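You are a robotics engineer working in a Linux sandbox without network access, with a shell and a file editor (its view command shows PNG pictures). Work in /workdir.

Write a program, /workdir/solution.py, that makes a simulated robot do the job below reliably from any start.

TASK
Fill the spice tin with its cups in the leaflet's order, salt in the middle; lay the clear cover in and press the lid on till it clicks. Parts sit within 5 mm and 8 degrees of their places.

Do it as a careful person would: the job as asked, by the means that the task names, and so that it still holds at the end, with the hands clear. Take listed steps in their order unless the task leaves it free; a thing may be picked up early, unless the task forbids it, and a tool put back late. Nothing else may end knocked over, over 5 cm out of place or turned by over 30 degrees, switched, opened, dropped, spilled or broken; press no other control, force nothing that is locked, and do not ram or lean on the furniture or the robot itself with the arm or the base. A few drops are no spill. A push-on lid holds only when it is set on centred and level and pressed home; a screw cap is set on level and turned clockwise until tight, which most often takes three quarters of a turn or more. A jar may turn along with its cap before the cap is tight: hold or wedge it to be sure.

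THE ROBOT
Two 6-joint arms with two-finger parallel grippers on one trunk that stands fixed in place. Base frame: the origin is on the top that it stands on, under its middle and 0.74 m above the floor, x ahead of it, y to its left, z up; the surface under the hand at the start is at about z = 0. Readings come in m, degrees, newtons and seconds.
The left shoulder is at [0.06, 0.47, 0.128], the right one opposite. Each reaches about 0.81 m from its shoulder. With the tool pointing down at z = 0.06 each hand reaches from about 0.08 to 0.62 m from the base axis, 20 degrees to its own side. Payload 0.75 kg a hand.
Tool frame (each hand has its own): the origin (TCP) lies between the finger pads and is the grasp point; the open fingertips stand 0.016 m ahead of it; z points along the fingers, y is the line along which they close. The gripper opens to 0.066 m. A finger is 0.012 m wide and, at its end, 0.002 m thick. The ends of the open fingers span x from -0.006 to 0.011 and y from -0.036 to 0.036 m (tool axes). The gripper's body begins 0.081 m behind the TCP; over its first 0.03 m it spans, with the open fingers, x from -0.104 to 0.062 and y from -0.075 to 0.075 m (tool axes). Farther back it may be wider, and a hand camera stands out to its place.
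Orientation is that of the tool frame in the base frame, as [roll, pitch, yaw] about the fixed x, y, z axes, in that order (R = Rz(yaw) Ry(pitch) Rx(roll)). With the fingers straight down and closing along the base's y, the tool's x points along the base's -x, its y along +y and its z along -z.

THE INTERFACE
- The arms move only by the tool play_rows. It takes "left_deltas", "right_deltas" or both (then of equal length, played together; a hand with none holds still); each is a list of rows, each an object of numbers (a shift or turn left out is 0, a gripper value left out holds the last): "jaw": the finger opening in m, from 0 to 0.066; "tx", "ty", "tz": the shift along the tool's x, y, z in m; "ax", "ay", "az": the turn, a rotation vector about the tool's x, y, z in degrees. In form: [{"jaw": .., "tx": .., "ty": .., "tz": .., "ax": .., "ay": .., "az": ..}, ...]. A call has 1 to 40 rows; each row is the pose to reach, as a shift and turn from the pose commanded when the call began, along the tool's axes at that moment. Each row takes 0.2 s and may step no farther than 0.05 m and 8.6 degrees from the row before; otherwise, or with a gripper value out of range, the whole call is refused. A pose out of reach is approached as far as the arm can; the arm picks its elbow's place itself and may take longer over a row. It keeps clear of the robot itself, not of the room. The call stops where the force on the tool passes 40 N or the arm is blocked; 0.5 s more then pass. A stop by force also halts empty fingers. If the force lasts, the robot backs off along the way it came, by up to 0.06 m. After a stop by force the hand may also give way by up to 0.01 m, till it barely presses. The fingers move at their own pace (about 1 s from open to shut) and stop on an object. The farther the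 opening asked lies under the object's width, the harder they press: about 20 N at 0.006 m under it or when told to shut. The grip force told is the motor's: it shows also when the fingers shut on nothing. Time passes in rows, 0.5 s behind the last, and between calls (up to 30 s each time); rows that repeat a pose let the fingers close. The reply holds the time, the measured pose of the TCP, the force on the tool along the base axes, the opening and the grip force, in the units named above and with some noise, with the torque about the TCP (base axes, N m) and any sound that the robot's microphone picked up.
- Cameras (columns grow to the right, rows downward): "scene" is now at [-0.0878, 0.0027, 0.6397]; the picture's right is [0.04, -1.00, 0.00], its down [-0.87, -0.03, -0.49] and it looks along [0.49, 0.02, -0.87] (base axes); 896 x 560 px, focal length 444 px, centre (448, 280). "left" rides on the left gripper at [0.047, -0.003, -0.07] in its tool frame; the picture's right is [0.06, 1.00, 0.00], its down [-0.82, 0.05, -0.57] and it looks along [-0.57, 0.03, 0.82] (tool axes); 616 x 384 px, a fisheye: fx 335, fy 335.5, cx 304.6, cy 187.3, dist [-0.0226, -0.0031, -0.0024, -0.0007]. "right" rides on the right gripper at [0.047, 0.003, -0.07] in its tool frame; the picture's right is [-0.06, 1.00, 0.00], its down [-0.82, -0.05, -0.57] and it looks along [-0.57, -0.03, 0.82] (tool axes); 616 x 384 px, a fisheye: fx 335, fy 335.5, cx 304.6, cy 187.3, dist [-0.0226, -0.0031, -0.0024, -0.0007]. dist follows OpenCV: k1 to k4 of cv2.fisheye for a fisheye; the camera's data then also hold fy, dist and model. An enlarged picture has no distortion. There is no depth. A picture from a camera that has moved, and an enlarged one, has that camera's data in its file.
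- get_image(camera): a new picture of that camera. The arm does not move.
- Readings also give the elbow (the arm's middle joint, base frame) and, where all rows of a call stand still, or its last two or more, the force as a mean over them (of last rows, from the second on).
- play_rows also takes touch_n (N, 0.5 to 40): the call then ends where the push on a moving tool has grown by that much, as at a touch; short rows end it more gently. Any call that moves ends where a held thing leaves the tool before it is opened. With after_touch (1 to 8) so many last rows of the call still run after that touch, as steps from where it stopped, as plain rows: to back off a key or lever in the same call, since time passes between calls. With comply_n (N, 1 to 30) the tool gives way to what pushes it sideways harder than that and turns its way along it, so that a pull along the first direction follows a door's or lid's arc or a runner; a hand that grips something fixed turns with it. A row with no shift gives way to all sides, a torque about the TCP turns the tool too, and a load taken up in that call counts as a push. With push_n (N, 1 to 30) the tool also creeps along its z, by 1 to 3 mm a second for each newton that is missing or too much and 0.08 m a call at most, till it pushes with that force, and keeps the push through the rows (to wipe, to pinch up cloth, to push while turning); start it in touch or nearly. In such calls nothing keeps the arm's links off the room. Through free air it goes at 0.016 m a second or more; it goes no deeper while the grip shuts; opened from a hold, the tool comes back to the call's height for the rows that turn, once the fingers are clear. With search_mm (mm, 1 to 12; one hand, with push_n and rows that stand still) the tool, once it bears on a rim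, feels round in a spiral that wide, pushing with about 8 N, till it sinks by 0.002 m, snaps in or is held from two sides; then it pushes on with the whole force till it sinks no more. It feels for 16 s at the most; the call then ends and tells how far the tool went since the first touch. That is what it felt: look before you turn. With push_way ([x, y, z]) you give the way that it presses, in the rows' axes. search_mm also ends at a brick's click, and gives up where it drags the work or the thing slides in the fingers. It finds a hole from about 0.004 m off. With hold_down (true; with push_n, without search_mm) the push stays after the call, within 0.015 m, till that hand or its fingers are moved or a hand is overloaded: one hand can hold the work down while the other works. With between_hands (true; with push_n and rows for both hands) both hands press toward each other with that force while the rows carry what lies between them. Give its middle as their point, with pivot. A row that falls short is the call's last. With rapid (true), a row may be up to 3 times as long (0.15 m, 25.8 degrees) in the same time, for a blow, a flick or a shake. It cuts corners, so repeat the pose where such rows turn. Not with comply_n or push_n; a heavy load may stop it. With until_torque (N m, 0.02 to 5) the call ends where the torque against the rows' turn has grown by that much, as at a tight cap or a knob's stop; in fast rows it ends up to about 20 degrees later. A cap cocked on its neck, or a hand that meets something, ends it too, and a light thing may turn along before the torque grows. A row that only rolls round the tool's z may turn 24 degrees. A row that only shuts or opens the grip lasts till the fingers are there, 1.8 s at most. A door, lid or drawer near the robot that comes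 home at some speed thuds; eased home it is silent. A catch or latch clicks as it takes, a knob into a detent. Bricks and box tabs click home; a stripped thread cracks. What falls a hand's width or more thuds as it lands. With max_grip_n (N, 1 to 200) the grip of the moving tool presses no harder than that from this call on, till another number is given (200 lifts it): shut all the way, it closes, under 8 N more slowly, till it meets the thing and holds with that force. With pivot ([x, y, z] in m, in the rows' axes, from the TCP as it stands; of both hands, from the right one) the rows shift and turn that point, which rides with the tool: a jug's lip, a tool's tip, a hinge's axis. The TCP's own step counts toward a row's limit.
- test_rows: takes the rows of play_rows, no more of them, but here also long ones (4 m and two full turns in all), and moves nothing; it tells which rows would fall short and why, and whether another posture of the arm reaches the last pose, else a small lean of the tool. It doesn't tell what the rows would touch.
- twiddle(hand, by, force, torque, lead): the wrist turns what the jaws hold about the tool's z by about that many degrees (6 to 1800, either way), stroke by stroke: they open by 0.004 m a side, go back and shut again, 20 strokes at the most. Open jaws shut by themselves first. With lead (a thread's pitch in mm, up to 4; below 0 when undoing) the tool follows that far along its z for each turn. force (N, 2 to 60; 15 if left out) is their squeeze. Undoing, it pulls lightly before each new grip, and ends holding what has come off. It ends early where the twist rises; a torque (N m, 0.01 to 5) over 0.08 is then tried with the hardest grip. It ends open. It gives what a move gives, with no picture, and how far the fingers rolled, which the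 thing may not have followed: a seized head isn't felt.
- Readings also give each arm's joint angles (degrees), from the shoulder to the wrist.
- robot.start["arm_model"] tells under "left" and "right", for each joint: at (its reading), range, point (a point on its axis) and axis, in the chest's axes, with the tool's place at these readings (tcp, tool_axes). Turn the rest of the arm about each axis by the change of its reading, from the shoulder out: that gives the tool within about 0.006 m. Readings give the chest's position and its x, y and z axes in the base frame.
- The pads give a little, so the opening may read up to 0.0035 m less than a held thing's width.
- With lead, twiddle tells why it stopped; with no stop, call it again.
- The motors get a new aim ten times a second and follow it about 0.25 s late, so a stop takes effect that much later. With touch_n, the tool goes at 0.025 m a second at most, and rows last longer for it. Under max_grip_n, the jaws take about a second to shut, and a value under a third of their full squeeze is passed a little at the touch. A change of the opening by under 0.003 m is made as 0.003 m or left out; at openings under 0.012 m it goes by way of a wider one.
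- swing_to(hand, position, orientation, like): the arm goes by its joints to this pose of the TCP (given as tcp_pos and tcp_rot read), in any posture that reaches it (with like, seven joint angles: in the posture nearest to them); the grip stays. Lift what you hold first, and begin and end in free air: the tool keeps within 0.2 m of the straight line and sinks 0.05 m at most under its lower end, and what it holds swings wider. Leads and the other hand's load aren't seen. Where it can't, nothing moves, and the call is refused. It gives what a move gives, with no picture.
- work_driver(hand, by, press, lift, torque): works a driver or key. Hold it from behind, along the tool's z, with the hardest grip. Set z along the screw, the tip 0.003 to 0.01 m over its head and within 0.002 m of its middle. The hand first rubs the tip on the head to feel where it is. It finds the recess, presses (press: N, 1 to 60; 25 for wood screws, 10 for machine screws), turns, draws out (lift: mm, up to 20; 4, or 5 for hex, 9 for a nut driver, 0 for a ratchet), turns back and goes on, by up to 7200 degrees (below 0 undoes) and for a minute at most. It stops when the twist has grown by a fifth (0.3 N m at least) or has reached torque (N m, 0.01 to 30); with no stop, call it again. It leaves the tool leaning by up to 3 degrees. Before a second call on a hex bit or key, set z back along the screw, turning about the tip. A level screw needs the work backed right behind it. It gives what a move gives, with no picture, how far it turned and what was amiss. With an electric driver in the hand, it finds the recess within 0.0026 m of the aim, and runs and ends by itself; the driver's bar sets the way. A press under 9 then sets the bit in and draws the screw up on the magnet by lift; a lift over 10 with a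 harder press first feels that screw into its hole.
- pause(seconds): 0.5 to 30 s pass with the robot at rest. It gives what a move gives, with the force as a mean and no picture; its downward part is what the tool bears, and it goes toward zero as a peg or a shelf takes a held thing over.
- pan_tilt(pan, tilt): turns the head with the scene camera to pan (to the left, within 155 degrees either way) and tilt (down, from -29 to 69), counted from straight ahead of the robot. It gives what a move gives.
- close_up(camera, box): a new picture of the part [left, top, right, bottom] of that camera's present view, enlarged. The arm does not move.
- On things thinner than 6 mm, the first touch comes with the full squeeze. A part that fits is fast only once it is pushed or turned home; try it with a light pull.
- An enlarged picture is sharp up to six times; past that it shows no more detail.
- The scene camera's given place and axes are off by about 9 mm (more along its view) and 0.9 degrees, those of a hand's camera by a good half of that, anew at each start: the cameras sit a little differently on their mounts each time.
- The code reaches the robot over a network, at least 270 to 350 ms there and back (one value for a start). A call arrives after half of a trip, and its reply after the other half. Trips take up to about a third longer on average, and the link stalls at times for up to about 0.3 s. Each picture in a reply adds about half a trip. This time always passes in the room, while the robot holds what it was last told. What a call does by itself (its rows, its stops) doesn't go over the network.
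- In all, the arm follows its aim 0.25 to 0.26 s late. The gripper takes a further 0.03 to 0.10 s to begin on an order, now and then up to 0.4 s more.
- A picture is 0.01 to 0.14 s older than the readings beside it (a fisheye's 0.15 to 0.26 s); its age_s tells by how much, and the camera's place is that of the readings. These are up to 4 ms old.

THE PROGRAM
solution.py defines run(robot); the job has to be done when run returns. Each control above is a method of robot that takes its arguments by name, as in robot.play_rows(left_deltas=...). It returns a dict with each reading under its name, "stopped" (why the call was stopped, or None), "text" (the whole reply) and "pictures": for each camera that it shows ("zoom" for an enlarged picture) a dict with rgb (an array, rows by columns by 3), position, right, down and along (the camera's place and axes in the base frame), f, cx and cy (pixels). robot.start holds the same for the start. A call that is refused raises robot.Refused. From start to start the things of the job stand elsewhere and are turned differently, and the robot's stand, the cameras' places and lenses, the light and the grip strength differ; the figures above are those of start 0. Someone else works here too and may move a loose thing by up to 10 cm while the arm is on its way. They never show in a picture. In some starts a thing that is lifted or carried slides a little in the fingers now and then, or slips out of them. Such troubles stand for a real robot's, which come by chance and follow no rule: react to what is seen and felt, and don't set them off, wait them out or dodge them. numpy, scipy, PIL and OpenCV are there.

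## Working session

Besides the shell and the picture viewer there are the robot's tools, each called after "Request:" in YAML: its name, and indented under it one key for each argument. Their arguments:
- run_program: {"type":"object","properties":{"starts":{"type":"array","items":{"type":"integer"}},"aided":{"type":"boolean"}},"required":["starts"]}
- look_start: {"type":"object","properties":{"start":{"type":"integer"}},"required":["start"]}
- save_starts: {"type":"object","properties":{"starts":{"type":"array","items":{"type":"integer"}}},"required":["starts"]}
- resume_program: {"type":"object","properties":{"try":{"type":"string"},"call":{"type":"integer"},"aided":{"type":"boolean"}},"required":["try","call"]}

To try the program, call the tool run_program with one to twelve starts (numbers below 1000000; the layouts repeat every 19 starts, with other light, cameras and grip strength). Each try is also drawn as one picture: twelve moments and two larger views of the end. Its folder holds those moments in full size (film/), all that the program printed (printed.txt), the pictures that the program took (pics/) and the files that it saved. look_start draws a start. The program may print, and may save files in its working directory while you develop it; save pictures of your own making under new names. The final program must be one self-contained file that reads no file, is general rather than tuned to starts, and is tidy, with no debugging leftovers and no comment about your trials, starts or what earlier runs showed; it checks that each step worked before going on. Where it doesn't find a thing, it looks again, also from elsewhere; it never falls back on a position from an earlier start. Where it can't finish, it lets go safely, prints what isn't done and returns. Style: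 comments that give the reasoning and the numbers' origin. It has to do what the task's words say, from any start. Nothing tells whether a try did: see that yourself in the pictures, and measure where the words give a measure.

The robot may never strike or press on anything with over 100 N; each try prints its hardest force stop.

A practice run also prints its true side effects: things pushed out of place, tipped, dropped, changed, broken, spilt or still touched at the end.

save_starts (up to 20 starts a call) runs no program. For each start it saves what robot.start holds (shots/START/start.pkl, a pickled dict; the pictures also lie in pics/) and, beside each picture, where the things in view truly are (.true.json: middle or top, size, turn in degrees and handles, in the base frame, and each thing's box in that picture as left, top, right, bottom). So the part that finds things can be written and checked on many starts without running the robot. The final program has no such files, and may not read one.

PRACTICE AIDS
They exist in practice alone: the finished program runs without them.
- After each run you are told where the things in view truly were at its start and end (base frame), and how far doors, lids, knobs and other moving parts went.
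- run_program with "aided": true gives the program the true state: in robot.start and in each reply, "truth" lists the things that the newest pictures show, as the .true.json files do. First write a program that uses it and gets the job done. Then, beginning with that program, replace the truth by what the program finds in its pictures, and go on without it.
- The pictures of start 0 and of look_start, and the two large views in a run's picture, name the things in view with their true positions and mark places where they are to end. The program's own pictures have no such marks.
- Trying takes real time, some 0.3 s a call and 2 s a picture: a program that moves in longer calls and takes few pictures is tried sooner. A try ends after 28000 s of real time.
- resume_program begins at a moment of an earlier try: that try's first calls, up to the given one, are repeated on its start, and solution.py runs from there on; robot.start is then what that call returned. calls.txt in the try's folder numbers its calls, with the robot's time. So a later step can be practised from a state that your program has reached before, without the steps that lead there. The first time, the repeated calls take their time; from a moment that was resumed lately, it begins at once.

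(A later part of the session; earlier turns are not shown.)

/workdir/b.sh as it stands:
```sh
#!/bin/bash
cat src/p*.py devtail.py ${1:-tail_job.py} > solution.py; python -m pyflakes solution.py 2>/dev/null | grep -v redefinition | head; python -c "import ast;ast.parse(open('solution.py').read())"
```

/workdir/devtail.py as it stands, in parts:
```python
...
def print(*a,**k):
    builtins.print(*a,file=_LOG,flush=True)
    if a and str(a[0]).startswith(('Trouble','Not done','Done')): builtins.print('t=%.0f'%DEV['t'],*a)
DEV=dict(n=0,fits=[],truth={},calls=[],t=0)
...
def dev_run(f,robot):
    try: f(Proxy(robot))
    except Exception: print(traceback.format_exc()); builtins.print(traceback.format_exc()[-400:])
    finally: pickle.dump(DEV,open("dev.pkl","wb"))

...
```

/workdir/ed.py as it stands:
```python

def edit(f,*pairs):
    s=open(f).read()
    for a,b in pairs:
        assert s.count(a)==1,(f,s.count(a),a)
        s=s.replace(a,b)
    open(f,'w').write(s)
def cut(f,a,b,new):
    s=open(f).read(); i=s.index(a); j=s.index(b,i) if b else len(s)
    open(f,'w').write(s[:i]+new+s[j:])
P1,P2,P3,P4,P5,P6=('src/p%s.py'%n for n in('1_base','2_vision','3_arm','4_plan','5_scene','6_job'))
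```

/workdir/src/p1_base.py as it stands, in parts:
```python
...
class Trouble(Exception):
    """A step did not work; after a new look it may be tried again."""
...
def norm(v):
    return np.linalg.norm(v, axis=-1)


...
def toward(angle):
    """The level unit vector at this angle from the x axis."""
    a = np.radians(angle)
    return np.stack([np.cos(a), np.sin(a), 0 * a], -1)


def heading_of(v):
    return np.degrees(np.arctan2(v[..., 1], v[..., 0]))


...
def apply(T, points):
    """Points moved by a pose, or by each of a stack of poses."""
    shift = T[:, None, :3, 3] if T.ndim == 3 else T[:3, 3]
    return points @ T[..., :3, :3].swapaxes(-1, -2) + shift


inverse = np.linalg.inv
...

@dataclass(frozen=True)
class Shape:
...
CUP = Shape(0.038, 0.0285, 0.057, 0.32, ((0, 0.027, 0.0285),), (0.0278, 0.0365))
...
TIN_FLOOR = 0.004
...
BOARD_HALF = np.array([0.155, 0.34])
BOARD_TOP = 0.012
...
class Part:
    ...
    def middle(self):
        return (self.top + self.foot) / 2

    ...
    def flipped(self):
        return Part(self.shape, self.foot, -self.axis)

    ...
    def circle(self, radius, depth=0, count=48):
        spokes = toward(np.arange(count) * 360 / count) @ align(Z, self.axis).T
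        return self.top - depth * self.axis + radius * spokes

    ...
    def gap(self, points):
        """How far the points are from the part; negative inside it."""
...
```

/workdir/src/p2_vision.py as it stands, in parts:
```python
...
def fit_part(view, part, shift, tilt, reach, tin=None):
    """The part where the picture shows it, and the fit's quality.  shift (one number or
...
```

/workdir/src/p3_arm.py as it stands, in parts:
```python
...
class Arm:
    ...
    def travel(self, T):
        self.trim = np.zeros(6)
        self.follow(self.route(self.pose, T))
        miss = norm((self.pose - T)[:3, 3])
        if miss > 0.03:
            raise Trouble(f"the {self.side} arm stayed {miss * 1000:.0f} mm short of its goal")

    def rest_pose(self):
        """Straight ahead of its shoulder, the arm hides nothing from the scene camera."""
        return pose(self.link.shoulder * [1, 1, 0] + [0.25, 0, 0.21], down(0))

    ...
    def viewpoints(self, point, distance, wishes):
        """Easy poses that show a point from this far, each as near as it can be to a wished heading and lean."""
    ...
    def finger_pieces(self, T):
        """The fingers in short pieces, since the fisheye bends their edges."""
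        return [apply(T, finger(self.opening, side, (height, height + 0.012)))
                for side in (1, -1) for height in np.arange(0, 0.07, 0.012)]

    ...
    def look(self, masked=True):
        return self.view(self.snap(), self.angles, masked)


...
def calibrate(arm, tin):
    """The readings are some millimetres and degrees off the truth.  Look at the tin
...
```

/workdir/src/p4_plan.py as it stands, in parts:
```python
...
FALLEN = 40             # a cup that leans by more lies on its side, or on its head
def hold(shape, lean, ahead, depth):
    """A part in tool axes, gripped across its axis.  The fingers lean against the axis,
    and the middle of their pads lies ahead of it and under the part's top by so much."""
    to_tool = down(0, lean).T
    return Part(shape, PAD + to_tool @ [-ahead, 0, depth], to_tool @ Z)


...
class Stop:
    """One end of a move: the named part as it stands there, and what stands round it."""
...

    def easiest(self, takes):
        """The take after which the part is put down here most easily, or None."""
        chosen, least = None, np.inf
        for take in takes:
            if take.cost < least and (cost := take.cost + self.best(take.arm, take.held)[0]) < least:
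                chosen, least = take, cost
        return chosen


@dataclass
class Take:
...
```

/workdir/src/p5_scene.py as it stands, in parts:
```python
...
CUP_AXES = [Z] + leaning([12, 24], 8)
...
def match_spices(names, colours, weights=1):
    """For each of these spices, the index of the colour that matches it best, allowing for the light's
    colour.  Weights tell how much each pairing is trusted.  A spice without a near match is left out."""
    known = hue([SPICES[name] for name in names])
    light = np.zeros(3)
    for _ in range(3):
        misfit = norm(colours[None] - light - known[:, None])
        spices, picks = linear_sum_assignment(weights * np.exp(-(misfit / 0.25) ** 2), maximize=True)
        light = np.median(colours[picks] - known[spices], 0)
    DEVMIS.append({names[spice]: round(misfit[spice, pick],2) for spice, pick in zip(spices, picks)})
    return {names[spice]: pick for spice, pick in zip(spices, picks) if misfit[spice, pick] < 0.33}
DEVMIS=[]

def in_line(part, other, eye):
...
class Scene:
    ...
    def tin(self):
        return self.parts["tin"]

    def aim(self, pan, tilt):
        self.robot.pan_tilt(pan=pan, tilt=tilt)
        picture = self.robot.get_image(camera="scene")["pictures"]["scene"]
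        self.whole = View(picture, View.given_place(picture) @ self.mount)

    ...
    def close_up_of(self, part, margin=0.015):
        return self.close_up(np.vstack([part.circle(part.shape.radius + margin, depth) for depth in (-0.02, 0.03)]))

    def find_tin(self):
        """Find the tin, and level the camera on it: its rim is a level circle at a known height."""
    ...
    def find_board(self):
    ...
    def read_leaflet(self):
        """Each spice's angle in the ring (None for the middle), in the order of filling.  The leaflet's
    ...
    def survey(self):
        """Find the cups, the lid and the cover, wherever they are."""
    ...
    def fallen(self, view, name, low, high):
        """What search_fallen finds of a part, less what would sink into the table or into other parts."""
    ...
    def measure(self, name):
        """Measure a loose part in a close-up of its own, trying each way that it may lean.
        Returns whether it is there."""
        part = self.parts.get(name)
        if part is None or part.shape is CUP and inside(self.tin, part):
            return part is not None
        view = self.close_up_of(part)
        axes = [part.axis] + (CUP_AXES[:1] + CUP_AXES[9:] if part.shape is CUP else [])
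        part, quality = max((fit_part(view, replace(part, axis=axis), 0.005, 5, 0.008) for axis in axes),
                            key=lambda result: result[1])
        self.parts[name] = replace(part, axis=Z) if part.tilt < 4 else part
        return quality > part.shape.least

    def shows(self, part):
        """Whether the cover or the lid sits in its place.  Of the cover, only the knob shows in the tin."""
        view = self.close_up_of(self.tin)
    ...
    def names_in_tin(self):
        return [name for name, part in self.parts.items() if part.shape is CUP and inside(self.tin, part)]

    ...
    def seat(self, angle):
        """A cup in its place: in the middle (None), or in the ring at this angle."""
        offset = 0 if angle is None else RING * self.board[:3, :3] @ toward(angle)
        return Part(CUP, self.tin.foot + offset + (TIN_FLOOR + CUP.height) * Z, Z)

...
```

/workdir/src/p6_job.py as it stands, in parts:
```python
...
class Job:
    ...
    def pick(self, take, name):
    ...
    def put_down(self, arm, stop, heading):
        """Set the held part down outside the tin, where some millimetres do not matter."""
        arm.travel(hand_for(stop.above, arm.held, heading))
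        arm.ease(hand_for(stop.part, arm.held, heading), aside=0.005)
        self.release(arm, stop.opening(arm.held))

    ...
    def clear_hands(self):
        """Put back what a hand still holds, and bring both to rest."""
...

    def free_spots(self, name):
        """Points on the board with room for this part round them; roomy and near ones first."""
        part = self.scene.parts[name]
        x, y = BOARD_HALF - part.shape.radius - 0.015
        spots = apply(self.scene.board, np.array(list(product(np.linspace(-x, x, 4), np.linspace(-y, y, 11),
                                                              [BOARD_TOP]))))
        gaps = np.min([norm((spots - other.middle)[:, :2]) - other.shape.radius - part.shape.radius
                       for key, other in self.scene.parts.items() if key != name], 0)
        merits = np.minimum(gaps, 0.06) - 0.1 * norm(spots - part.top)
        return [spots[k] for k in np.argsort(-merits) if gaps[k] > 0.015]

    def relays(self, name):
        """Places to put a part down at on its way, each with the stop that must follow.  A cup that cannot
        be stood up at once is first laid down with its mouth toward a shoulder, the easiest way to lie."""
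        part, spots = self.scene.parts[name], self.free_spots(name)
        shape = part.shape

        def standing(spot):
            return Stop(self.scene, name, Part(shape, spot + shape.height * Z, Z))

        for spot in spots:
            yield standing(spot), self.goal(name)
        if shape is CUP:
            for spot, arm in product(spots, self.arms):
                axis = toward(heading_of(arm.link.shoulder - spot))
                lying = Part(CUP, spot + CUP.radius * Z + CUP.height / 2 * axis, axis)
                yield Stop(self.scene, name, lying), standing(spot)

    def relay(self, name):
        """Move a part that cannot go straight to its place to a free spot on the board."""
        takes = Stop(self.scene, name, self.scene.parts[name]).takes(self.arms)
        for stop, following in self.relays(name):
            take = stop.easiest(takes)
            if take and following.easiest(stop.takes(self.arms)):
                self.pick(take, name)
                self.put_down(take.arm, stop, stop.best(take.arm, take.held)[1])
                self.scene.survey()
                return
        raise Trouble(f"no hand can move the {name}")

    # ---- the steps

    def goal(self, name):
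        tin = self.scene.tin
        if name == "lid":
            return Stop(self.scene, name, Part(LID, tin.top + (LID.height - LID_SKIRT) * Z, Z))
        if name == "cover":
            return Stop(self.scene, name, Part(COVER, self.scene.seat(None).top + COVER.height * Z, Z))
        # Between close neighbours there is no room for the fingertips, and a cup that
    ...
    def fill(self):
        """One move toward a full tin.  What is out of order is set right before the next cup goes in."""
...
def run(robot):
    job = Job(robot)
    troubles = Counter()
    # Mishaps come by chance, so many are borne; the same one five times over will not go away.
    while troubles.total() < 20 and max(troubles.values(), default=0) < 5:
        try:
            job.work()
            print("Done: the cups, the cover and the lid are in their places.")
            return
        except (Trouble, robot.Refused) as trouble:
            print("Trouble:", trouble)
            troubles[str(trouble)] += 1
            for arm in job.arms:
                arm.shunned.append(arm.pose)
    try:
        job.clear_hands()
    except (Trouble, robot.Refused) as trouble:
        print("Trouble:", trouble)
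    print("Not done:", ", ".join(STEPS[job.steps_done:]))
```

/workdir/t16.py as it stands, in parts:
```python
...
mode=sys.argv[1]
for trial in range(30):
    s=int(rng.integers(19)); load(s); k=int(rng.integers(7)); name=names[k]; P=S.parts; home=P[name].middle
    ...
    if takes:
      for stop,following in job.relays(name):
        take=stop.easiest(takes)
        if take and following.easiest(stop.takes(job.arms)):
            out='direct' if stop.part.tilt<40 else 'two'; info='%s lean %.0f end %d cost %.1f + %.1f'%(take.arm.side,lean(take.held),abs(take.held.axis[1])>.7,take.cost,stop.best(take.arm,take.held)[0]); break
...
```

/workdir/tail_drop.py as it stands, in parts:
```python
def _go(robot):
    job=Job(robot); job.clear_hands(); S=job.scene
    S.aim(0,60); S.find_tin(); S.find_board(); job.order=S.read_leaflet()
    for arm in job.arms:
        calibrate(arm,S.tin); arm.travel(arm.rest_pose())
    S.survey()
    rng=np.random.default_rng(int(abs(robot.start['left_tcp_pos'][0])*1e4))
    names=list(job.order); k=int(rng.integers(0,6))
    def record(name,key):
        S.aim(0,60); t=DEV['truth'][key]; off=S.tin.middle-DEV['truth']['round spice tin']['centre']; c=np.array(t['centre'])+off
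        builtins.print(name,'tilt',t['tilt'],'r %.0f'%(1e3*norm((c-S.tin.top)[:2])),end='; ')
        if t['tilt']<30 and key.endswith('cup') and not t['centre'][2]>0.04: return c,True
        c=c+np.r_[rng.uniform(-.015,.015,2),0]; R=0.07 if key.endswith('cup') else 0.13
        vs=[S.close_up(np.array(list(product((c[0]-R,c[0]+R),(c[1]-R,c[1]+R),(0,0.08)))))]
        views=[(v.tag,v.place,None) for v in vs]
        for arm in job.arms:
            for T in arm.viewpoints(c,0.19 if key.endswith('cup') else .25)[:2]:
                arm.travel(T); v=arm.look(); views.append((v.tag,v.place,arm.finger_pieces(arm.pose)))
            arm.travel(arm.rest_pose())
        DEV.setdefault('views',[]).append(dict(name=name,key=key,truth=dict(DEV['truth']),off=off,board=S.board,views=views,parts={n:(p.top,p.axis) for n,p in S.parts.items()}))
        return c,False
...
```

```bash
cd /workdir && python - <<'E'
from ed import *
edit(P5,("    DEVMIS.append({names[spice]: round(misfit[spice, pick],2) for spice, pick in zip(spices, picks)})\n",""),("DEVMIS=[]\n","\n"))
cut(P4,"    def easiest(self, takes):","@dataclass",'''    def easiest(self, takes):
        """The take after which the part is put down here most easily, with the cost of both; or None."""
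        chosen, least = None, np.inf
        for take in takes:
            if take.cost < least and (cost := take.cost + self.best(take.arm, take.held)[0]) < least:
                chosen, least = replace(take, cost=cost), cost
        return chosen


''')
cut(P6,"    def free_spots(","    # ---- the steps",'''    def free_spots(self, name):
        """Points on the board with room for this part round them."""
        radius = self.scene.parts[name].shape.radius
        x, y = BOARD_HALF - radius - 0.015
        spots = apply(self.scene.board, np.array(list(product(np.linspace(-x, x, 4), np.linspace(-y, y, 11),
                                                              [BOARD_TOP]))))
        gaps = np.min([norm((spots - other.middle)[:, :2]) - other.shape.radius - radius
                       for key, other in self.scene.parts.items() if key != name], 0)
        return spots[gaps > 0.015]

    def relays(self, name):
        """Places to put a part down at on its way, each with the stop that must follow and an extra cost.  A cup
        that is hard to stand up at once is first laid down with its mouth toward a shoulder, the easiest way."""
        part = self.scene.parts[name]
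        for spot in self.free_spots(name):
            standing = Stop(self.scene, name, Part(part.shape, spot + part.shape.height * Z, Z))
            way = 5 * norm(spot - part.middle)      # the longer it is carried, the likelier it slips
            yield standing, self.goal(name), way
            for arm in self.arms if part.tilt > FALLEN else ():
                axis = toward(heading_of(arm.link.shoulder - spot))
                yield Stop(self.scene, name, Part(CUP, spot + CUP.radius * Z + CUP.height / 2 * axis, axis)), standing, way + 6

    def relay(self, name):
        """Move a part that cannot go straight to its place to a free spot on the board."""
        takes = Stop(self.scene, name, self.scene.parts[name]).takes(self.arms)
        moves = [(take.cost + extra, take, stop, following) for stop, following, extra in self.relays(name)
                 if (take := stop.easiest(takes))]
        for _, take, stop, following in sorted(moves, key=lambda move: move[0]):
            if following.easiest(stop.takes(self.arms)):
                self.pick(take, name)
                self.put_down(take.arm, stop, stop.best(take.arm, take.held)[1])
                self.scene.survey()
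                return
        raise Trouble(f"no hand can move the {name}")

''')
edit(P5,('''        axes = [part.axis] + (CUP_AXES[:1] + CUP_AXES[9:] if part.shape is CUP else [])
        part, quality = max((fit_part(view, replace(part, axis=axis), 0.005, 5, 0.008) for axis in axes),
                            key=lambda result: result[1])
        self.parts[name] = replace(part, axis=Z) if part.tilt < 4 else part
        return quality > part.shape.least
''','''        axes = [part.axis] + (CUP_AXES[:1] + CUP_AXES[9:] if part.shape is CUP else [])
        part, quality = max((fit_part(view, replace(part, axis=axis), 0.005, 5, 0.008) for axis in axes),
                            key=lambda result: result[1])
        self.parts[name] = replace(part, axis=Z) if part.tilt < 4 else part
        # The mouth of a lying cup passes fairly well for that of a leaning one.
        rivals = self.fallen(view, name, part.middle - 0.02, part.middle + 0.02) if part.tilt > 4 else []
        return quality > max([part.shape.least] + [score for score, rival in rivals if rival.tilt > FALLEN])
'''))
E
cat > tail_lay.py <<'E'
KNOWN={}
def _mouth(self,name,part,agreeing):
    best=min(KNOWN.values(),key=lambda k:norm(k.middle-part.middle)) if KNOWN else part
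    print('MOUTH',name,'found',part.middle.round(3),part.axis.round(2),'known',best.middle.round(3),best.axis.round(2),'views',len(agreeing))
    return part if part.axis@best.axis>0 else part.flipped()
if ORACLE: Job.mouth_up=_mouth
_pd=Job.put_down
def _put(s,arm,stop,heading):
    print('PUT',arm.side,stop.part.middle.round(3),stop.part.axis.round(2),'held axis',arm.held.axis.round(2)); _pd(s,arm,stop,heading); KNOWN['x']=stop.part
Job.put_down=_put
def record(job,name,known):
    S=job.scene; S.aim(0,60); t=DEV['truth'][name+' cup']; off=S.tin.middle-DEV['truth']['round spice tin']['centre']; c=np.array(t['centre'])+off
    builtins.print(name,'tilt',t['tilt'],'r %.0f z %.0f'%(1e3*norm((c-S.tin.top)[:2]),c[2]*1e3),'moved %.0f'%(1e3*norm(c-known.middle)),end='; ')
    if t['tilt']<40 or not RECORD: return
    v=S.close_up_of(Part(CUP,c+0.019*Z,Z),0.03); views=[(v.tag,v.place,None)]; h=heading_of(known.axis)
    for arm in job.arms:
        vp=arm.viewpoints(c,0.22,[(h,15),(h+180,15)])
        for T in vp:
            arm.travel(T); v=arm.look(); views.append((v.tag,v.place,arm.finger_pieces(arm.pose)))
        if vp: arm.travel(arm.rest_pose())
    DEV.setdefault('views',[]).append(dict(name=name,key=name+' cup',truth=dict(DEV['truth']),off=off,board=S.board,views=views,axis=known.axis,parts={n:(p.top,p.axis) for n,p in S.parts.items()}))
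def lay(job,name,rng,where):
    S=job.scene; S.measure(name); part=S.parts[name]; home=part.middle
    takes=Stop(S,name,part).takes(job.arms,[(hold(CUP,l,0.003*np.sign(l),0.019),0) for l in (45,55,65,-45,-55)])
    for _ in range(400):
        ax=toward(rng.uniform(0,360))
        if where=='out':
            c=home+rng.uniform(0,1)*(S.tin.top-home)+rng.normal(0,0.06,3)
            x,y,_=apply(inverse(S.board),c); c[2]=CUP.radius+BOARD_TOP*(abs(x)<BOARD_HALF[0])*(abs(y)<BOARD_HALF[1])+0.001
            if norm((c-S.tin.top)[:2])<0.1 or x>0.125 or abs(abs(x)-BOARD_HALF[0])<0.03 or abs(abs(y)-BOARD_HALF[1])<0.03: continue
        else:
            c=S.tin.top+rng.uniform(0,0.055)*toward(rng.uniform(0,360)); c[2]=BOARD_TOP+TIN_FLOOR+CUP.radius+0.003+CUP.height*(where=='top')
            if where=='top' and min([9]+[norm((S.parts[n].top-c)[:2]) for n in S.names_in_tin()])>0.035: continue
        lying=Part(CUP,c+ax*0.019,ax); pts=np.vstack([lying.circle(0.028,d) for d in (0,0.019,0.038)])
        if not all(o.gap(pts).min()>0.002 for n,o in S.parts.items() if n!=name): continue
        stop=Stop(S,name,lying); take=stop.easiest(takes)
        if take and take.cost<16:
            job.pick(take,name); job.put_down(take.arm,stop,stop.best(take.arm,take.held)[1]); return lying
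def _go(robot):
    job=Job(robot); job.clear_hands(); S=job.scene
    S.aim(0,60); S.find_tin(); S.find_board(); job.order=S.read_leaflet()
    for arm in job.arms:
        calibrate(arm,S.tin); arm.travel(arm.rest_pose())
    S.survey()
    rng=np.random.default_rng(int(abs(robot.start['left_tcp_pos'][0])*1e4)+SEED)
    def stock():
        job.clear_hands(); S.aim(0,60); S.find_tin(); S.survey()
    for i,name in enumerate(job.order):
        if i>=LAST: break
        try:
            if rng.random()<0.6 and name in S.parts and name not in S.names_in_tin():
                where=rng.choice(['out','out','in','top'] if i>1 else ['out','in'])
                print('LAY',name,where); known=lay(job,name,rng,where)
                if known: record(job,name,known); stock()
        except Trouble as t: print('Trouble (laying):',t); stock()
        for attempt in range(8):
            try:
                if name in S.names_in_tin() and S.parts[name].tilt==0 and norm(S.parts[name].top-S.seat(job.order[name]).top)<0.0035 and len(S.parts)==10: break
                print('FILL',name); job.fill()
            except Trouble as t:
                print('Trouble:',t)
                for arm in job.arms: arm.shunned.append(arm.pose)
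                stock()
        else:
            builtins.print('FAILED',name); break
    builtins.print()
def run(robot): dev_run(_go,robot)
E
(echo "ORACLE=True; RECORD=True; SEED=0; LAST=7"; cat tail_lay.py) > /tmp/tl.py; ./b.sh /tmp/tl.py
python - <<'E'
from ed import *
edit('t16.py',("""      for stop,following in job.relays(name):
        take=stop.easiest(takes)
        if take and following""","""      moves = [(take.cost + extra, take, stop, following) for stop, following, extra in job.relays(name) if (take := stop.easiest(takes))]
      for _,take,stop,following in sorted(moves,key=lambda m:m[0]):
        if take and following"""),("range(30)","range(10)"))
E
timeout 400 python t16.py out
```

```text
16 cumin [ 0.424 -0.105  0.04 ] head 97 direct left lean -45 end 0 cost 4.3 + 1.2 3s
9 cumin [ 0.434 -0.162  0.04 ] head -51 direct right lean -45 end 0 cost 5.9 + 1.3 3s
0 turmeric [0.26  0.224 0.04 ] head 108 direct left lean -45 end 0 cost 4.2 + 1.1 3s
9 cumin [ 0.433 -0.052  0.04 ] head 129 direct left lean 45 end 0 cost 10.7 + 1.4 2s
14 chilli [ 0.439 -0.035  0.04 ] head -77 two right lean 0 end 1 cost 2.6 + 0.1 1s
10 oregano [ 0.176 -0.198  0.028] head 71 direct right lean 55 end 0 cost 5.2 + 2.3 1s
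16 oregano [ 0.125 -0.097  0.028] head -21 direct right lean 55 end 0 cost 4.2 + 2.3 1s
7 turmeric [0.274 0.151 0.04 ] head -16 direct left lean 55 end 0 cost 3.9 + 2.2 3s
11 coriander [0.382 0.087 0.04 ] head 93 two left lean -180 end 1 cost 2.4 + 0.2 1s
15 cumin [ 0.451 -0.139  0.04 ] head 131 direct right lean 65 end 0 cost 5.5 + 3.3 3s
Counter({'direct': 8, 'two': 2})
```

Request:
run_program:
  starts: [47,48,49,50,51,52]
  aided: true

```text
start 47: the program ran to its end; ended at 2647 s after 1038 calls; force stops 0; side effects: none; picture: runs/026_start47/film.png
truly, at the start (base frame, m): round spice tin middle [0.32, -0.055, 0.043], turned -90.0 degrees; salt cup middle [0.213, -0.355, 0.031], turned -86.0 degrees; turmeric cup middle [0.237, 0.246, 0.031], turned 12.0 degrees; chilli cup middle [0.477, -0.055, 0.031], turned -90.0 degrees; oregano cup middle [0.161, -0.137, 0.019], turned 90.0 degrees; coriander cup middle [0.477, 0.033, 0.031], turned -90.0 degrees; peppercorn cup middle [0.161, 0.094, 0.019], turned 178.0 degrees; cumin cup middle [0.477, -0.143, 0.031], turned -90.0 degrees; clear cover middle [0.413, 0.177, 0.021], turned -90.0 degrees; spice tin lid middle [0.413, -0.287, 0.029], turned -90.0 degrees; dark wooden board middle [0.365, -0.055, 0.006], turned -90.0 degrees; spice tin leaflet middle [0.625, -0.055, 0.133], turned -90.0 degrees; red napkin middle [0.356, 0.435, 0.021], its own corners [[0.315, 0.456, 0.001], [0.341, 0.335, 0.003], [0.331, 0.495, 0.03], [0.366, 0.523, 0.001]], 20% lying open
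truly, at the end (base frame, m): round spice tin middle [0.264, -0.11, 0.043], turned -85.0 degrees; salt cup middle [0.265, -0.109, 0.035], turned -112.0 degrees; turmeric cup middle [0.315, -0.139, 0.035], turned -30.0 degrees; chilli cup middle [0.315, -0.079, 0.035], turned -120.0 degrees; oregano cup middle [0.263, -0.05, 0.035], turned -23.0 degrees; coriander cup middle [0.454, -0.094, 0.04], turned 10.0 degrees; peppercorn cup middle [0.211, -0.138, 0.035], turned -80.0 degrees; cumin cup middle [0.263, -0.168, 0.035], turned -175.0 degrees; clear cover middle [0.413, 0.177, 0.021], turned -90.0 degrees; spice tin lid middle [0.413, -0.287, 0.029], turned -90.0 degrees; red napkin middle [0.356, 0.435, 0.021], its own corners [[0.315, 0.456, 0.001], [0.341, 0.335, 0.003], [0.331, 0.495, 0.03], [0.366, 0.523, 0.001]], 20% lying open; red tape gun middle [0.159, 0.716, 0.029], turned 10.0 degrees
t=145 Trouble (laying): the fingers did not get down to the oregano
turmeric tilt 88 r 45 z 44 moved 7; cumin tilt 88 r 169 z 40 moved 4; t=837 Trouble: the right arm stayed 63 mm short of its goal
peppercorn tilt 88 r 177 z 40 moved 2; t=1342 Trouble: the peppercorn was not found
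coriander tilt 90 r 191 z 40 moved 2; t=1690 Trouble: the coriander is not where it was
t=1891 Trouble: no hand can move the coriander
t=2063 Trouble: no hand can move the coriander
t=2342 Trouble: the coriander was not found
t=2602 Trouble: the coriander was not found
):
                        ~~~~~~~~~~~~~~^^^^^^^^^^^^^^
  File "solution.py", line 452, in peaks
    scores = np.array([self.match(outline) for outline in outlines])
                       ~~~~~~~~~~^^^^^^^^^
  File "solution.py", line 447, in match
    means = np.array([total / count for total, count in zip(totals, counts)])
                      ~~~~~~^~~~~~~
ZeroDivisionError: division by zero

start 48: the program ran to its end; ended at 1966 s after 592 calls; force stops 0; side effects: none; picture: runs/026_start48/film.png
truly, at the start (base frame, m): round spice tin middle [0.315, -0.027, 0.043], turned 81.0 degrees; salt cup middle [0.264, -0.316, 0.031], turned -102.0 degrees; turmeric cup middle [0.274, 0.264, 0.031], turned -17.0 degrees; chilli cup middle [0.477, -0.055, 0.031], turned -90.0 degrees; oregano cup middle [0.179, -0.226, 0.019], turned 129.0 degrees; coriander cup middle [0.477, 0.033, 0.031], turned -90.0 degrees; peppercorn cup middle [0.186, 0.177, 0.025], turned 94.0 degrees; cumin cup middle [0.477, -0.143, 0.031], turned -90.0 degrees; clear cover middle [0.413, 0.177, 0.021], turned -90.0 degrees; spice tin lid middle [0.413, -0.287, 0.029], turned -90.0 degrees; dark wooden board middle [0.365, -0.055, 0.006], turned -90.0 degrees; red napkin middle [0.356, 0.435, 0.021], its own corners [[0.315, 0.455, 0.001], [0.341, 0.335, 0.003], [0.331, 0.495, 0.03], [0.366, 0.523, 0.001]], 20% lying open; spice tin leaflet middle [0.625, -0.055, 0.133], turned -90.0 degrees
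truly, at the end (base frame, m): round spice tin middle [0.322, -0.036, 0.043], turned 81.0 degrees; salt cup middle [0.268, -0.022, 0.044], turned 15.0 degrees; turmeric cup middle [0.274, 0.264, 0.031], turned -17.0 degrees; chilli cup middle [0.477, -0.055, 0.031], turned -90.0 degrees; oregano cup middle [0.179, -0.226, 0.019], turned 129.0 degrees; coriander cup middle [0.477, 0.033, 0.031], turned -90.0 degrees; peppercorn cup middle [0.186, 0.177, 0.025], turned 94.0 degrees; cumin cup middle [0.477, -0.143, 0.031], turned -90.0 degrees; clear cover middle [0.413, 0.177, 0.021], turned -90.0 degrees; spice tin lid middle [0.413, -0.287, 0.029], turned -90.0 degrees; red napkin middle [0.356, 0.435, 0.021], its own corners [[0.315, 0.455, 0.001], [0.341, 0.335, 0.003], [0.331, 0.495, 0.03], [0.366, 0.523, 0.001]], 20% lying open; red tape gun middle [0.159, 0.716, 0.029], turned 10.0 degrees
salt tilt 90 r 56 z 44 moved 6; t=408 Trouble: the salt was not found
t=718 Trouble: the salt was not found
t=1015 Trouble: the salt was not found
t=1251 Trouble: the salt was not found
t=1557 Trouble: the salt was not found
t=1641 Trouble: the salt is not where it was
t=1729 Trouble: the salt is not where it was
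t=1955 Trouble: the salt was not found
FAILED salt

start 49: the program ran to its end; ended at 1693 s after 649 calls; force stops 0; side effects: none; picture: runs/026_start49/film.png
truly, at the start (base frame, m): round spice tin middle [0.267, 0.043, 0.043], turned -90.0 degrees; salt cup middle [0.201, -0.288, 0.031], turned 92.0 degrees; turmeric cup middle [0.205, 0.317, 0.031], turned 105.0 degrees; chilli cup middle [0.406, 0.051, 0.031], turned 87.0 degrees; oregano cup middle [0.149, -0.118, 0.029], turned 74.0 degrees; coriander cup middle [0.424, 0.132, 0.031], turned -90.0 degrees; peppercorn cup middle [0.219, 0.211, 0.031], turned 115.0 degrees; cumin cup middle [0.425, -0.044, 0.031], turned -90.0 degrees; clear cover middle [0.36, 0.275, 0.021], turned -90.0 degrees; spice tin lid middle [0.361, -0.189, 0.029], turned -90.0 degrees; red napkin middle [0.306, 0.535, 0.021], its own corners [[0.265, 0.555, 0.001], [0.291, 0.435, 0.003], [0.281, 0.595, 0.03], [0.316, 0.623, 0.001]], 20% lying open
truly, at the end (base frame, m): round spice tin middle [0.267, 0.043, 0.043], turned -90.0 degrees; salt cup middle [0.268, 0.043, 0.035], turned 109.0 degrees; turmeric cup middle [0.205, 0.317, 0.031], turned 105.0 degrees; chilli cup middle [0.406, 0.051, 0.031], turned 87.0 degrees; oregano cup middle [0.189, -0.135, 0.04], turned 13.0 degrees; coriander cup middle [0.424, 0.132, 0.031], turned -90.0 degrees; peppercorn cup middle [0.219, 0.211, 0.031], turned 115.0 degrees; cumin cup middle [0.425, -0.044, 0.031], turned -90.0 degrees; clear cover middle [0.36, 0.275, 0.021], turned -90.0 degrees; spice tin lid middle [0.361, -0.189, 0.029], turned -90.0 degrees; red napkin middle [0.306, 0.535, 0.021], its own corners [[0.265, 0.555, 0.001],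 [0.291, 0.435, 0.003], [0.281, 0.595, 0.03], [0.316, 0.623, 0.001]], 20% lying open; red tape gun middle [0.109, 0.816, 0.029], turned 10.0 degrees
salt tilt 88 r 183 z 40 moved 7; t=262 Trouble: the salt is not where it was
oregano tilt 90 r 143 z 40 moved 3; t=1462 Trouble: the oregano is not where it was
FAILED oregano

start 50: the program ran to its end; ended at 205 s after 93 calls; force stops 0; side effects: none; picture: runs/026_start50/film.png
truly, at the start (base frame, m): round spice tin middle [0.32, -0.055, 0.043], turned -90.0 degrees; salt cup middle [0.234, -0.372, 0.031], turned 15.0 degrees; turmeric cup middle [0.259, 0.255, 0.031], turned 121.0 degrees; chilli cup middle [0.477, -0.055, 0.031], turned -90.0 degrees; oregano cup middle [0.161, -0.121, 0.019], turned -155.0 degrees; coriander cup middle [0.477, 0.033, 0.031], turned -90.0 degrees; peppercorn cup middle [0.174, 0.035, 0.019], turned -165.0 degrees; cumin cup middle [0.477, -0.143, 0.031], turned -90.0 degrees; clear cover middle [0.413, 0.177, 0.021], turned -90.0 degrees; spice tin lid middle [0.413, -0.287, 0.029], turned -90.0 degrees; dark wooden board middle [0.365, -0.055, 0.006], turned -90.0 degrees; red napkin middle [0.356, 0.435, 0.021], its own corners [[0.315, 0.456, 0.001], [0.341, 0.335, 0.003], [0.331, 0.495, 0.03], [0.366, 0.523, 0.001]], 20% lying open; spice tin leaflet middle [0.625, -0.055, 0.133], turned -90.0 degrees
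truly, at the end (base frame, m): round spice tin middle [0.32, -0.055, 0.043], turned -90.0 degrees; salt cup middle [0.248, -0.166, 0.04], turned -174.0 degrees; turmeric cup middle [0.259, 0.255, 0.031], turned 121.0 degrees; chilli cup middle [0.477, -0.055, 0.031], turned -90.0 degrees; oregano cup middle [0.161, -0.121, 0.019], turned -155.0 degrees; coriander cup middle [0.477, 0.033, 0.031], turned -90.0 degrees; peppercorn cup middle [0.174, 0.035, 0.019], turned -165.0 degrees; cumin cup middle [0.477, -0.143, 0.031], turned -90.0 degrees; clear cover middle [0.413, 0.177, 0.021], turned -90.0 degrees; spice tin lid middle [0.413, -0.287, 0.029], turned -90.0 degrees; red napkin middle [0.356, 0.435, 0.021], its own corners [[0.315, 0.456, 0.001], [0.341, 0.335, 0.003], [0.331, 0.495, 0.03], [0.366, 0.523, 0.001]], 20% lying open; red tape gun middle [0.159, 0.716, 0.029], turned 10.0 degrees
salt tilt 88 r 132 z 40 moved 4; ):
                        ~~~~~~~~~~~~~~^^^^^^^^^^^^^^
  File "solution.py", line 452, in peaks
    scores = np.array([self.match(outline) for outline in outlines])
                       ~~~~~~~~~~^^^^^^^^^
  File "solution.py", line 447, in match
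    means = np.array([total / count for total, count in zip(totals, counts)])
                      ~~~~~~^~~~~~~
ZeroDivisionError: division by zero

start 51: the program ran to its end; ended at 363 s after 141 calls; force stops 0; side effects: none; picture: runs/026_start51/film.png
truly, at the start (base frame, m): round spice tin middle [0.27, -0.005, 0.043], turned -90.0 degrees; salt cup middle [0.187, -0.337, 0.031], turned -106.0 degrees; turmeric cup middle [0.201, 0.346, 0.028], turned -89.0 degrees; chilli cup middle [0.427, -0.005, 0.031], turned -90.0 degrees; oregano cup middle [0.145, -0.209, 0.027], turned 122.0 degrees; coriander cup middle [0.427, 0.083, 0.031], turned -90.0 degrees; peppercorn cup middle [0.189, 0.195, 0.031], turned -46.0 degrees; cumin cup middle [0.427, -0.093, 0.031], turned -90.0 degrees; clear cover middle [0.363, 0.227, 0.021], turned -90.0 degrees; spice tin lid middle [0.363, -0.237, 0.029], turned -90.0 degrees; red napkin middle [0.306, 0.485, 0.021], its own corners [[0.265, 0.505, 0.001], [0.291, 0.385, 0.003], [0.281, 0.545, 0.03], [0.316, 0.573, 0.001]], 20% lying open; dark wooden board middle [0.315, -0.005, 0.006], turned -90.0 degrees; spice tin leaflet middle [0.575, -0.005, 0.133], turned -90.0 degrees
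truly, at the end (base frame, m): round spice tin middle [0.174, 0.069, 0.063], turned 166.0 degrees; salt cup middle [0.214, 0.112, 0.046], turned -43.0 degrees; turmeric cup middle [0.2, 0.347, 0.028], turned -90.0 degrees; chilli cup middle [0.427, -0.005, 0.031], turned -90.0 degrees; oregano cup middle [0.145, -0.209, 0.027], turned 122.0 degrees; coriander cup middle [0.427, 0.083, 0.031], turned -90.0 degrees; peppercorn cup middle [0.12, 0.088, 0.024], turned -70.0 degrees; cumin cup middle [0.427, -0.093, 0.031], turned -90.0 degrees; clear cover middle [0.363, 0.227, 0.021], turned -90.0 degrees; spice tin lid middle [0.363, -0.237, 0.029], turned -90.0 degrees; red napkin middle [0.306, 0.485, 0.021], its own corners [[0.265, 0.505, 0.001], [0.291, 0.385, 0.003], [0.281, 0.545, 0.03], [0.316, 0.573, 0.001]], 20% lying open; red tape gun middle [0.109, 0.766, 0.029], turned 10.0 degrees
salt tilt 88 r 58 z 44 moved 60; ):
                        ~~~~~~~~~~~~~~^^^^^^^^^^^^^^
  File "solution.py", line 452, in peaks
    scores = np.array([self.match(outline) for outline in outlines])
                       ~~~~~~~~~~^^^^^^^^^
  File "solution.py", line 447, in match
    means = np.array([total / count for total, count in zip(totals, counts)])
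                      ~~~~~~^~~~~~~
ZeroDivisionError: division by zero

start 52: the program ran to its end; ended at 1200 s after 587 calls; force stops 0; side effects: none; picture: runs/026_start52/film.png
truly, at the start (base frame, m): round spice tin middle [0.32, -0.055, 0.043], turned -90.0 degrees; salt cup middle [0.264, -0.359, 0.031], turned 82.0 degrees; turmeric cup middle [0.176, 0.109, 0.019], turned -6.0 degrees; chilli cup middle [0.477, -0.055, 0.031], turned -90.0 degrees; oregano cup middle [0.223, -0.203, 0.031], turned -14.0 degrees; coriander cup middle [0.477, 0.033, 0.031], turned -90.0 degrees; peppercorn cup middle [0.258, 0.16, 0.031], turned -12.0 degrees; cumin cup middle [0.477, -0.143, 0.031], turned -90.0 degrees; clear cover middle [0.413, 0.177, 0.021], turned -90.0 degrees; spice tin lid middle [0.413, -0.287, 0.029], turned -90.0 degrees; dark wooden board middle [0.365, -0.055, 0.006], turned -90.0 degrees; spice tin leaflet middle [0.629, -0.083, 0.133], turned -90.0 degrees; red napkin middle [0.356, 0.435, 0.021], its own corners [[0.315, 0.455, 0.001], [0.341, 0.335, 0.003], [0.331, 0.495, 0.03], [0.366, 0.523, 0.001]], 20% lying open
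truly, at the end (base frame, m): round spice tin middle [0.322, -0.051, 0.043], turned -89.0 degrees; salt cup middle [0.321, -0.051, 0.035], turned 94.0 degrees; turmeric cup middle [0.372, -0.083, 0.035], turned 49.0 degrees; chilli cup middle [0.373, -0.023, 0.035], turned -105.0 degrees; oregano cup middle [0.32, 0.007, 0.035], turned 60.0 degrees; coriander cup middle [0.269, -0.023, 0.035], turned -73.0 degrees; peppercorn cup middle [0.27, -0.081, 0.035], turned 117.0 degrees; cumin cup middle [0.32, -0.111, 0.035], turned -136.0 degrees; clear cover middle [0.413, 0.177, 0.021], turned -90.0 degrees; spice tin lid middle [0.413, -0.287, 0.029], turned -90.0 degrees; red napkin middle [0.356, 0.435, 0.021], its own corners [[0.315, 0.455, 0.001], [0.341, 0.335, 0.003], [0.331, 0.495, 0.03], [0.366, 0.523, 0.001]], 20% lying open; red tape gun middle [0.159, 0.716, 0.029], turned 10.0 degrees
salt tilt 90 r 143 z 40 moved 2; t=492 Trouble: the chilli is not where it was
peppercorn tilt 88 r 187 z 40 moved 6; coriander tilt 88 r 156 z 40 moved 3;
```

View /workdir/runs/026_start51/film.png

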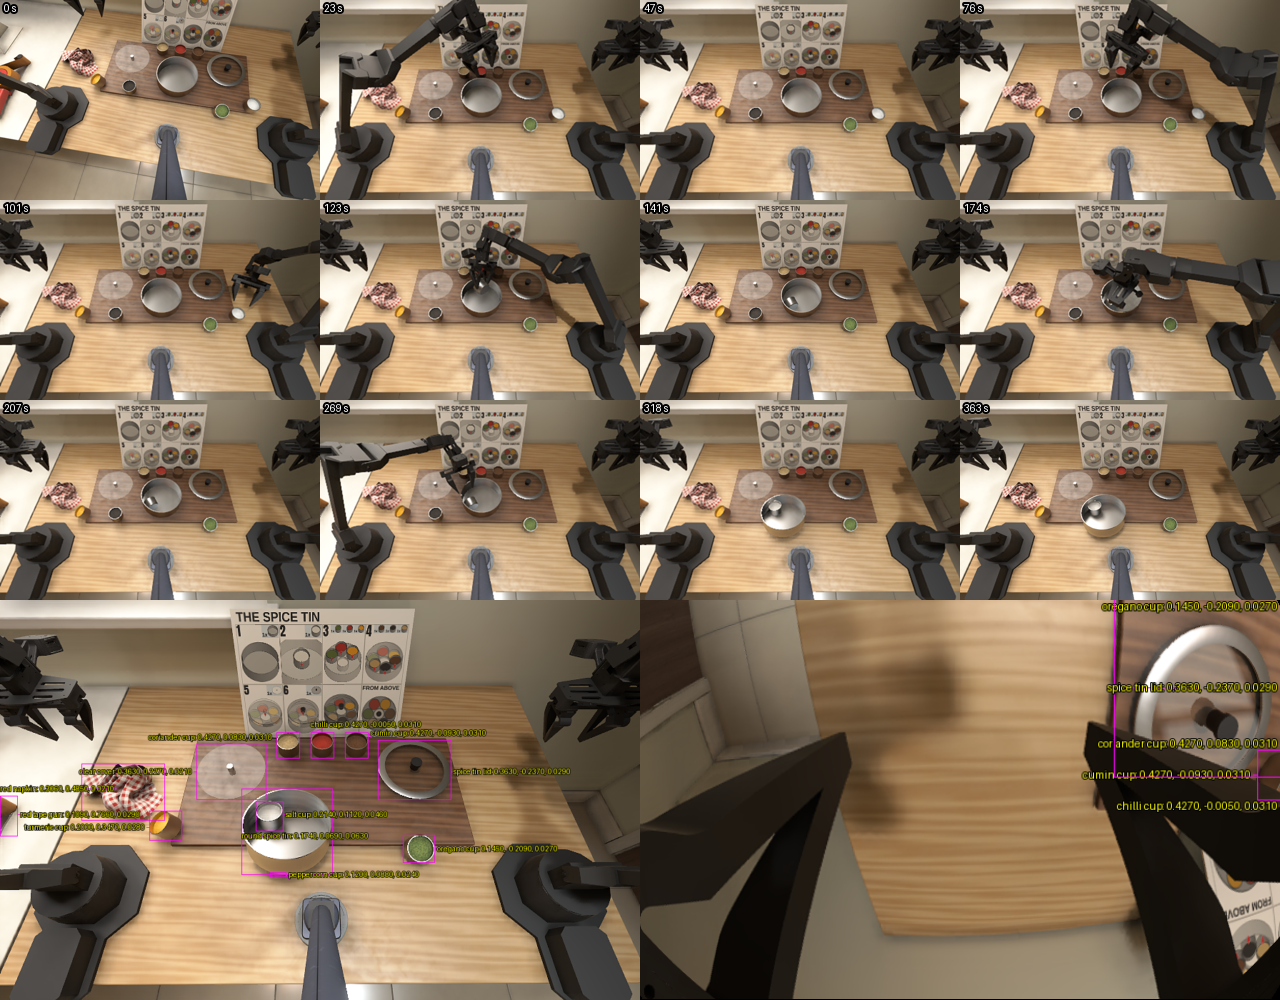

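```bash
cd /workdir && grep -v "fit_part<\|fit_in_tin<\|find_\|Traceback\|File\|\^" runs/026_start51/log.txt | cut -c1-190 | tail -42; tail -30 runs/026_start51/calls.txt | cut -c1-150
```

```text
   step[44] z 45.3 err r,t,z [ 1.3 -0.1 -0.5] rot [-0.3 -0.3 -0.1] way [1. 1. 1.] trim [-0.12 -0.06  0.19] bend 118
   step[45] z 43.8 err r,t,z [ 1.2 -0.4  1.1] rot [-0.2 -0.  -0.1] way [1. 1. 1.] trim [-0.08 -0.17  0.32] bend 119
   step[46] z 42.3 err r,t,z [-0.4  0.6  0.5] rot [-0.2 -0.1 -0.2] way [1. 1. 1.] trim [-0.12 -0.34  0.21] bend 120
   step[47] z 42.2 err r,t,z [3.2 0.2 0.5] rot [ 0.3 -1.   0.3] way [-1.  1. -1.] trim [-0.07 -0.49  0.29] bend 120
   step[48] z 42.2 err r,t,z [ 2.1 -0.3  0.5] rot [-0.1 -0.6  0.1] way [-1.  1.  1.] trim [-0.08 -0.67  0.17] bend 120
   step[49] z 42.1 err r,t,z [ 0.4 -0.8  0.4] rot [-0.1 -0.2 -0.1] way [-0.  1.  1.] trim [ 0.11 -0.83  0.15] bend 120
   step[51] z 64.7 err r,t,z [-0.5 -0.6 -2.4] rot [0.1 0.4 0.2] way [-0.  1. -1.] trim [ 0.15 -0.38  0.03] bend 120
   fit 053_right check_hold<_c q 0.53 shift [ 0.3 -0.4 -0.5] turn [ 0.5  0.5 -1.5]
   held salt [-11.5  -0.1   0.6] axis [-51.5   0.3] op 0.0538
PUT right [ 0.275 -0.006  0.048] [0.76 0.65 0.  ] held axis [-0.9   0.   -0.44]
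   step[55] z 103.3 err r,t,z [ 0.4 -0.8 -0.9] rot [-0.4 -0.2 -0.2] way [-1. -1.  1.] trim [ 0.01 -0.11 -0.19] bend 34
   step[56] z 81.1 err r,t,z [ 1.2 -0.7  7.9] rot [-0.4 -0.  -0.5] way [-0. -1.  1.] trim [ 0.02 -0.38  0.31] bend 36
   step[59] z 104.9 err r,t,z [ 0.4 -2.3  2.8] rot [-0.2 -0.2  0. ] way [-1. -1. -1.] trim [ 0.1  -0.01  0.38] bend 28
   step[60] z 131.1 err r,t,z [-0.9 -1.4  1.8] rot [-0.1  0.1 -0.5] way [-1. -1. -1.] trim [ 0.2  -1.02 -1.2 ] bend 11
FILL salt
MOUTH salt found [0.238 0.041 0.047] [-0.88 -0.47 -0.01] known [ 0.275 -0.006  0.048] [0.76 0.65 0.  ] views 1
   step[104] z 78.4 err r,t,z [0.7 1.3 0.7] rot [ 0.2 -0.3 -0. ] way [-1.  1.  1.] trim [-0.05 -0.07  0.06] bend 73
   step[106] z 60.5 err r,t,z [0.7 1.6 1. ] rot [ 0.6 -0.3 -0. ] way [-1. -1.  1.] trim [-0.06 -0.15  0.12] bend 75
   step[107] z 54.1 err r,t,z [-0.1 -0.1 -0.1] rot [ 0.3 -0.  -0. ] way [-1. -1.  1.] trim [ 0.01 -0.19  0.12] bend 75
   step[108] z 50.6 err r,t,z [ 0.   0.6 -0.9] rot [-0.3  0.  -0. ] way [-1. -1.  1.] trim [-0.08 -0.09  0.11] bend 76
   step[109] z 48.3 err r,t,z [-1.9  1.  -3.2] rot [ 0.2  0.3 -0.3] way [-1. -1.  1.] trim [-0.1   0.02 -0.08] bend 76
   step[110] z 49.8 err r,t,z [-0.1  1.  -1.7] rot [ 0.3  0.2 -0.1] way [-0. -1. -1.] trim [-0.01  0.16  0.1 ] bend 75
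   step[111] z 49.0 err r,t,z [-0.   1.2 -2.5] rot [0.4 0.2 0.1] way [-0. -1.  1.] trim [-0.04  0.28 -0.02] bend 76
   step[112] z 49.3 err r,t,z [-0.1  0.4 -2.2] rot [0.1 0.2 0.1] way [-0. -1.  1.] trim [-0.05  0.43 -0.02] bend 76
   step[114] z 86.2 err r,t,z [ 0.8  1.4 -8.3] rot [0.5 1.3 0.2] way [-0.  1. -1.] trim [-0.07  0.77  0.34] bend 72
PUT left [0.202 0.112 0.035] [0. 0. 1.] held axis [ 0.71 -0.   -0.71]
   step[118] z 113.7 err r,t,z [ 6.3  0.6 13.4] rot [-1.6 -0.4  2.3] way [-1. -1.  1.] trim [-0.07 -0.67  0.66] bend 121
   step[121] z 128.4 err r,t,z [-0.1  0.2 -1.2] rot [ 0.2  0.1 -0.3] way [1. 1. 1.] trim [-0.03  0.14  0.05] bend 122
   step[122] z 152.7 err r,t,z [-0.8 -0.6 -0. ] rot [0.1 0.1 0.1] way [1. 1. 1.] trim [ 0.09  0.04 -0.  ] bend 122
FILL salt
    try: f(Proxy(robot))
    print('FILL',name); job.fill()
    self.find(lost[0])
    for part in self.suspects(name):
    yield from self.scene.suspects(name)
    closer += self.fallen(view, name, rough.middle - 0.02, rough.middle + 0.02)[:1]
    for quality, part in search_fallen(view, shape, low, high, self.tin):
    for place, which in top_view.peaks(outlines, 20):
    scores = np.array([self.match(outline) for outline in outlines])
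    means = np.array([total / count for total, count in zip(totals, counts)])
ZeroDivisionError: division by zero

112 280.1 s play_rows
113 286.0 s play_rows
114 288.1 s play_rows
115 290.0 s play_rows
116 298.9 s play_rows
117 301.4 s play_rows
118 303.0 s play_rows
119 304.0 s play_rows
120 305.3 s play_rows
121 307.0 s play_rows
122 308.2 s play_rows
123 312.9 s play_rows
124 313.4 s close_up
125 314.8 s close_up
126 316.1 s close_up
127 317.5 s close_up
128 318.8 s close_up
129 319.9 s close_up
130 323.7 s close_up
131 327.4 s close_up
132 330.5 s close_up
133 334.0 s close_up
134 337.3 s close_up
135 341.1 s close_up
136 343.8 s close_up
137 348.4 s close_up
138 351.7 s close_up
139 355.4 s close_up
140 359.9 s close_up
141 362.4 s close_up
```

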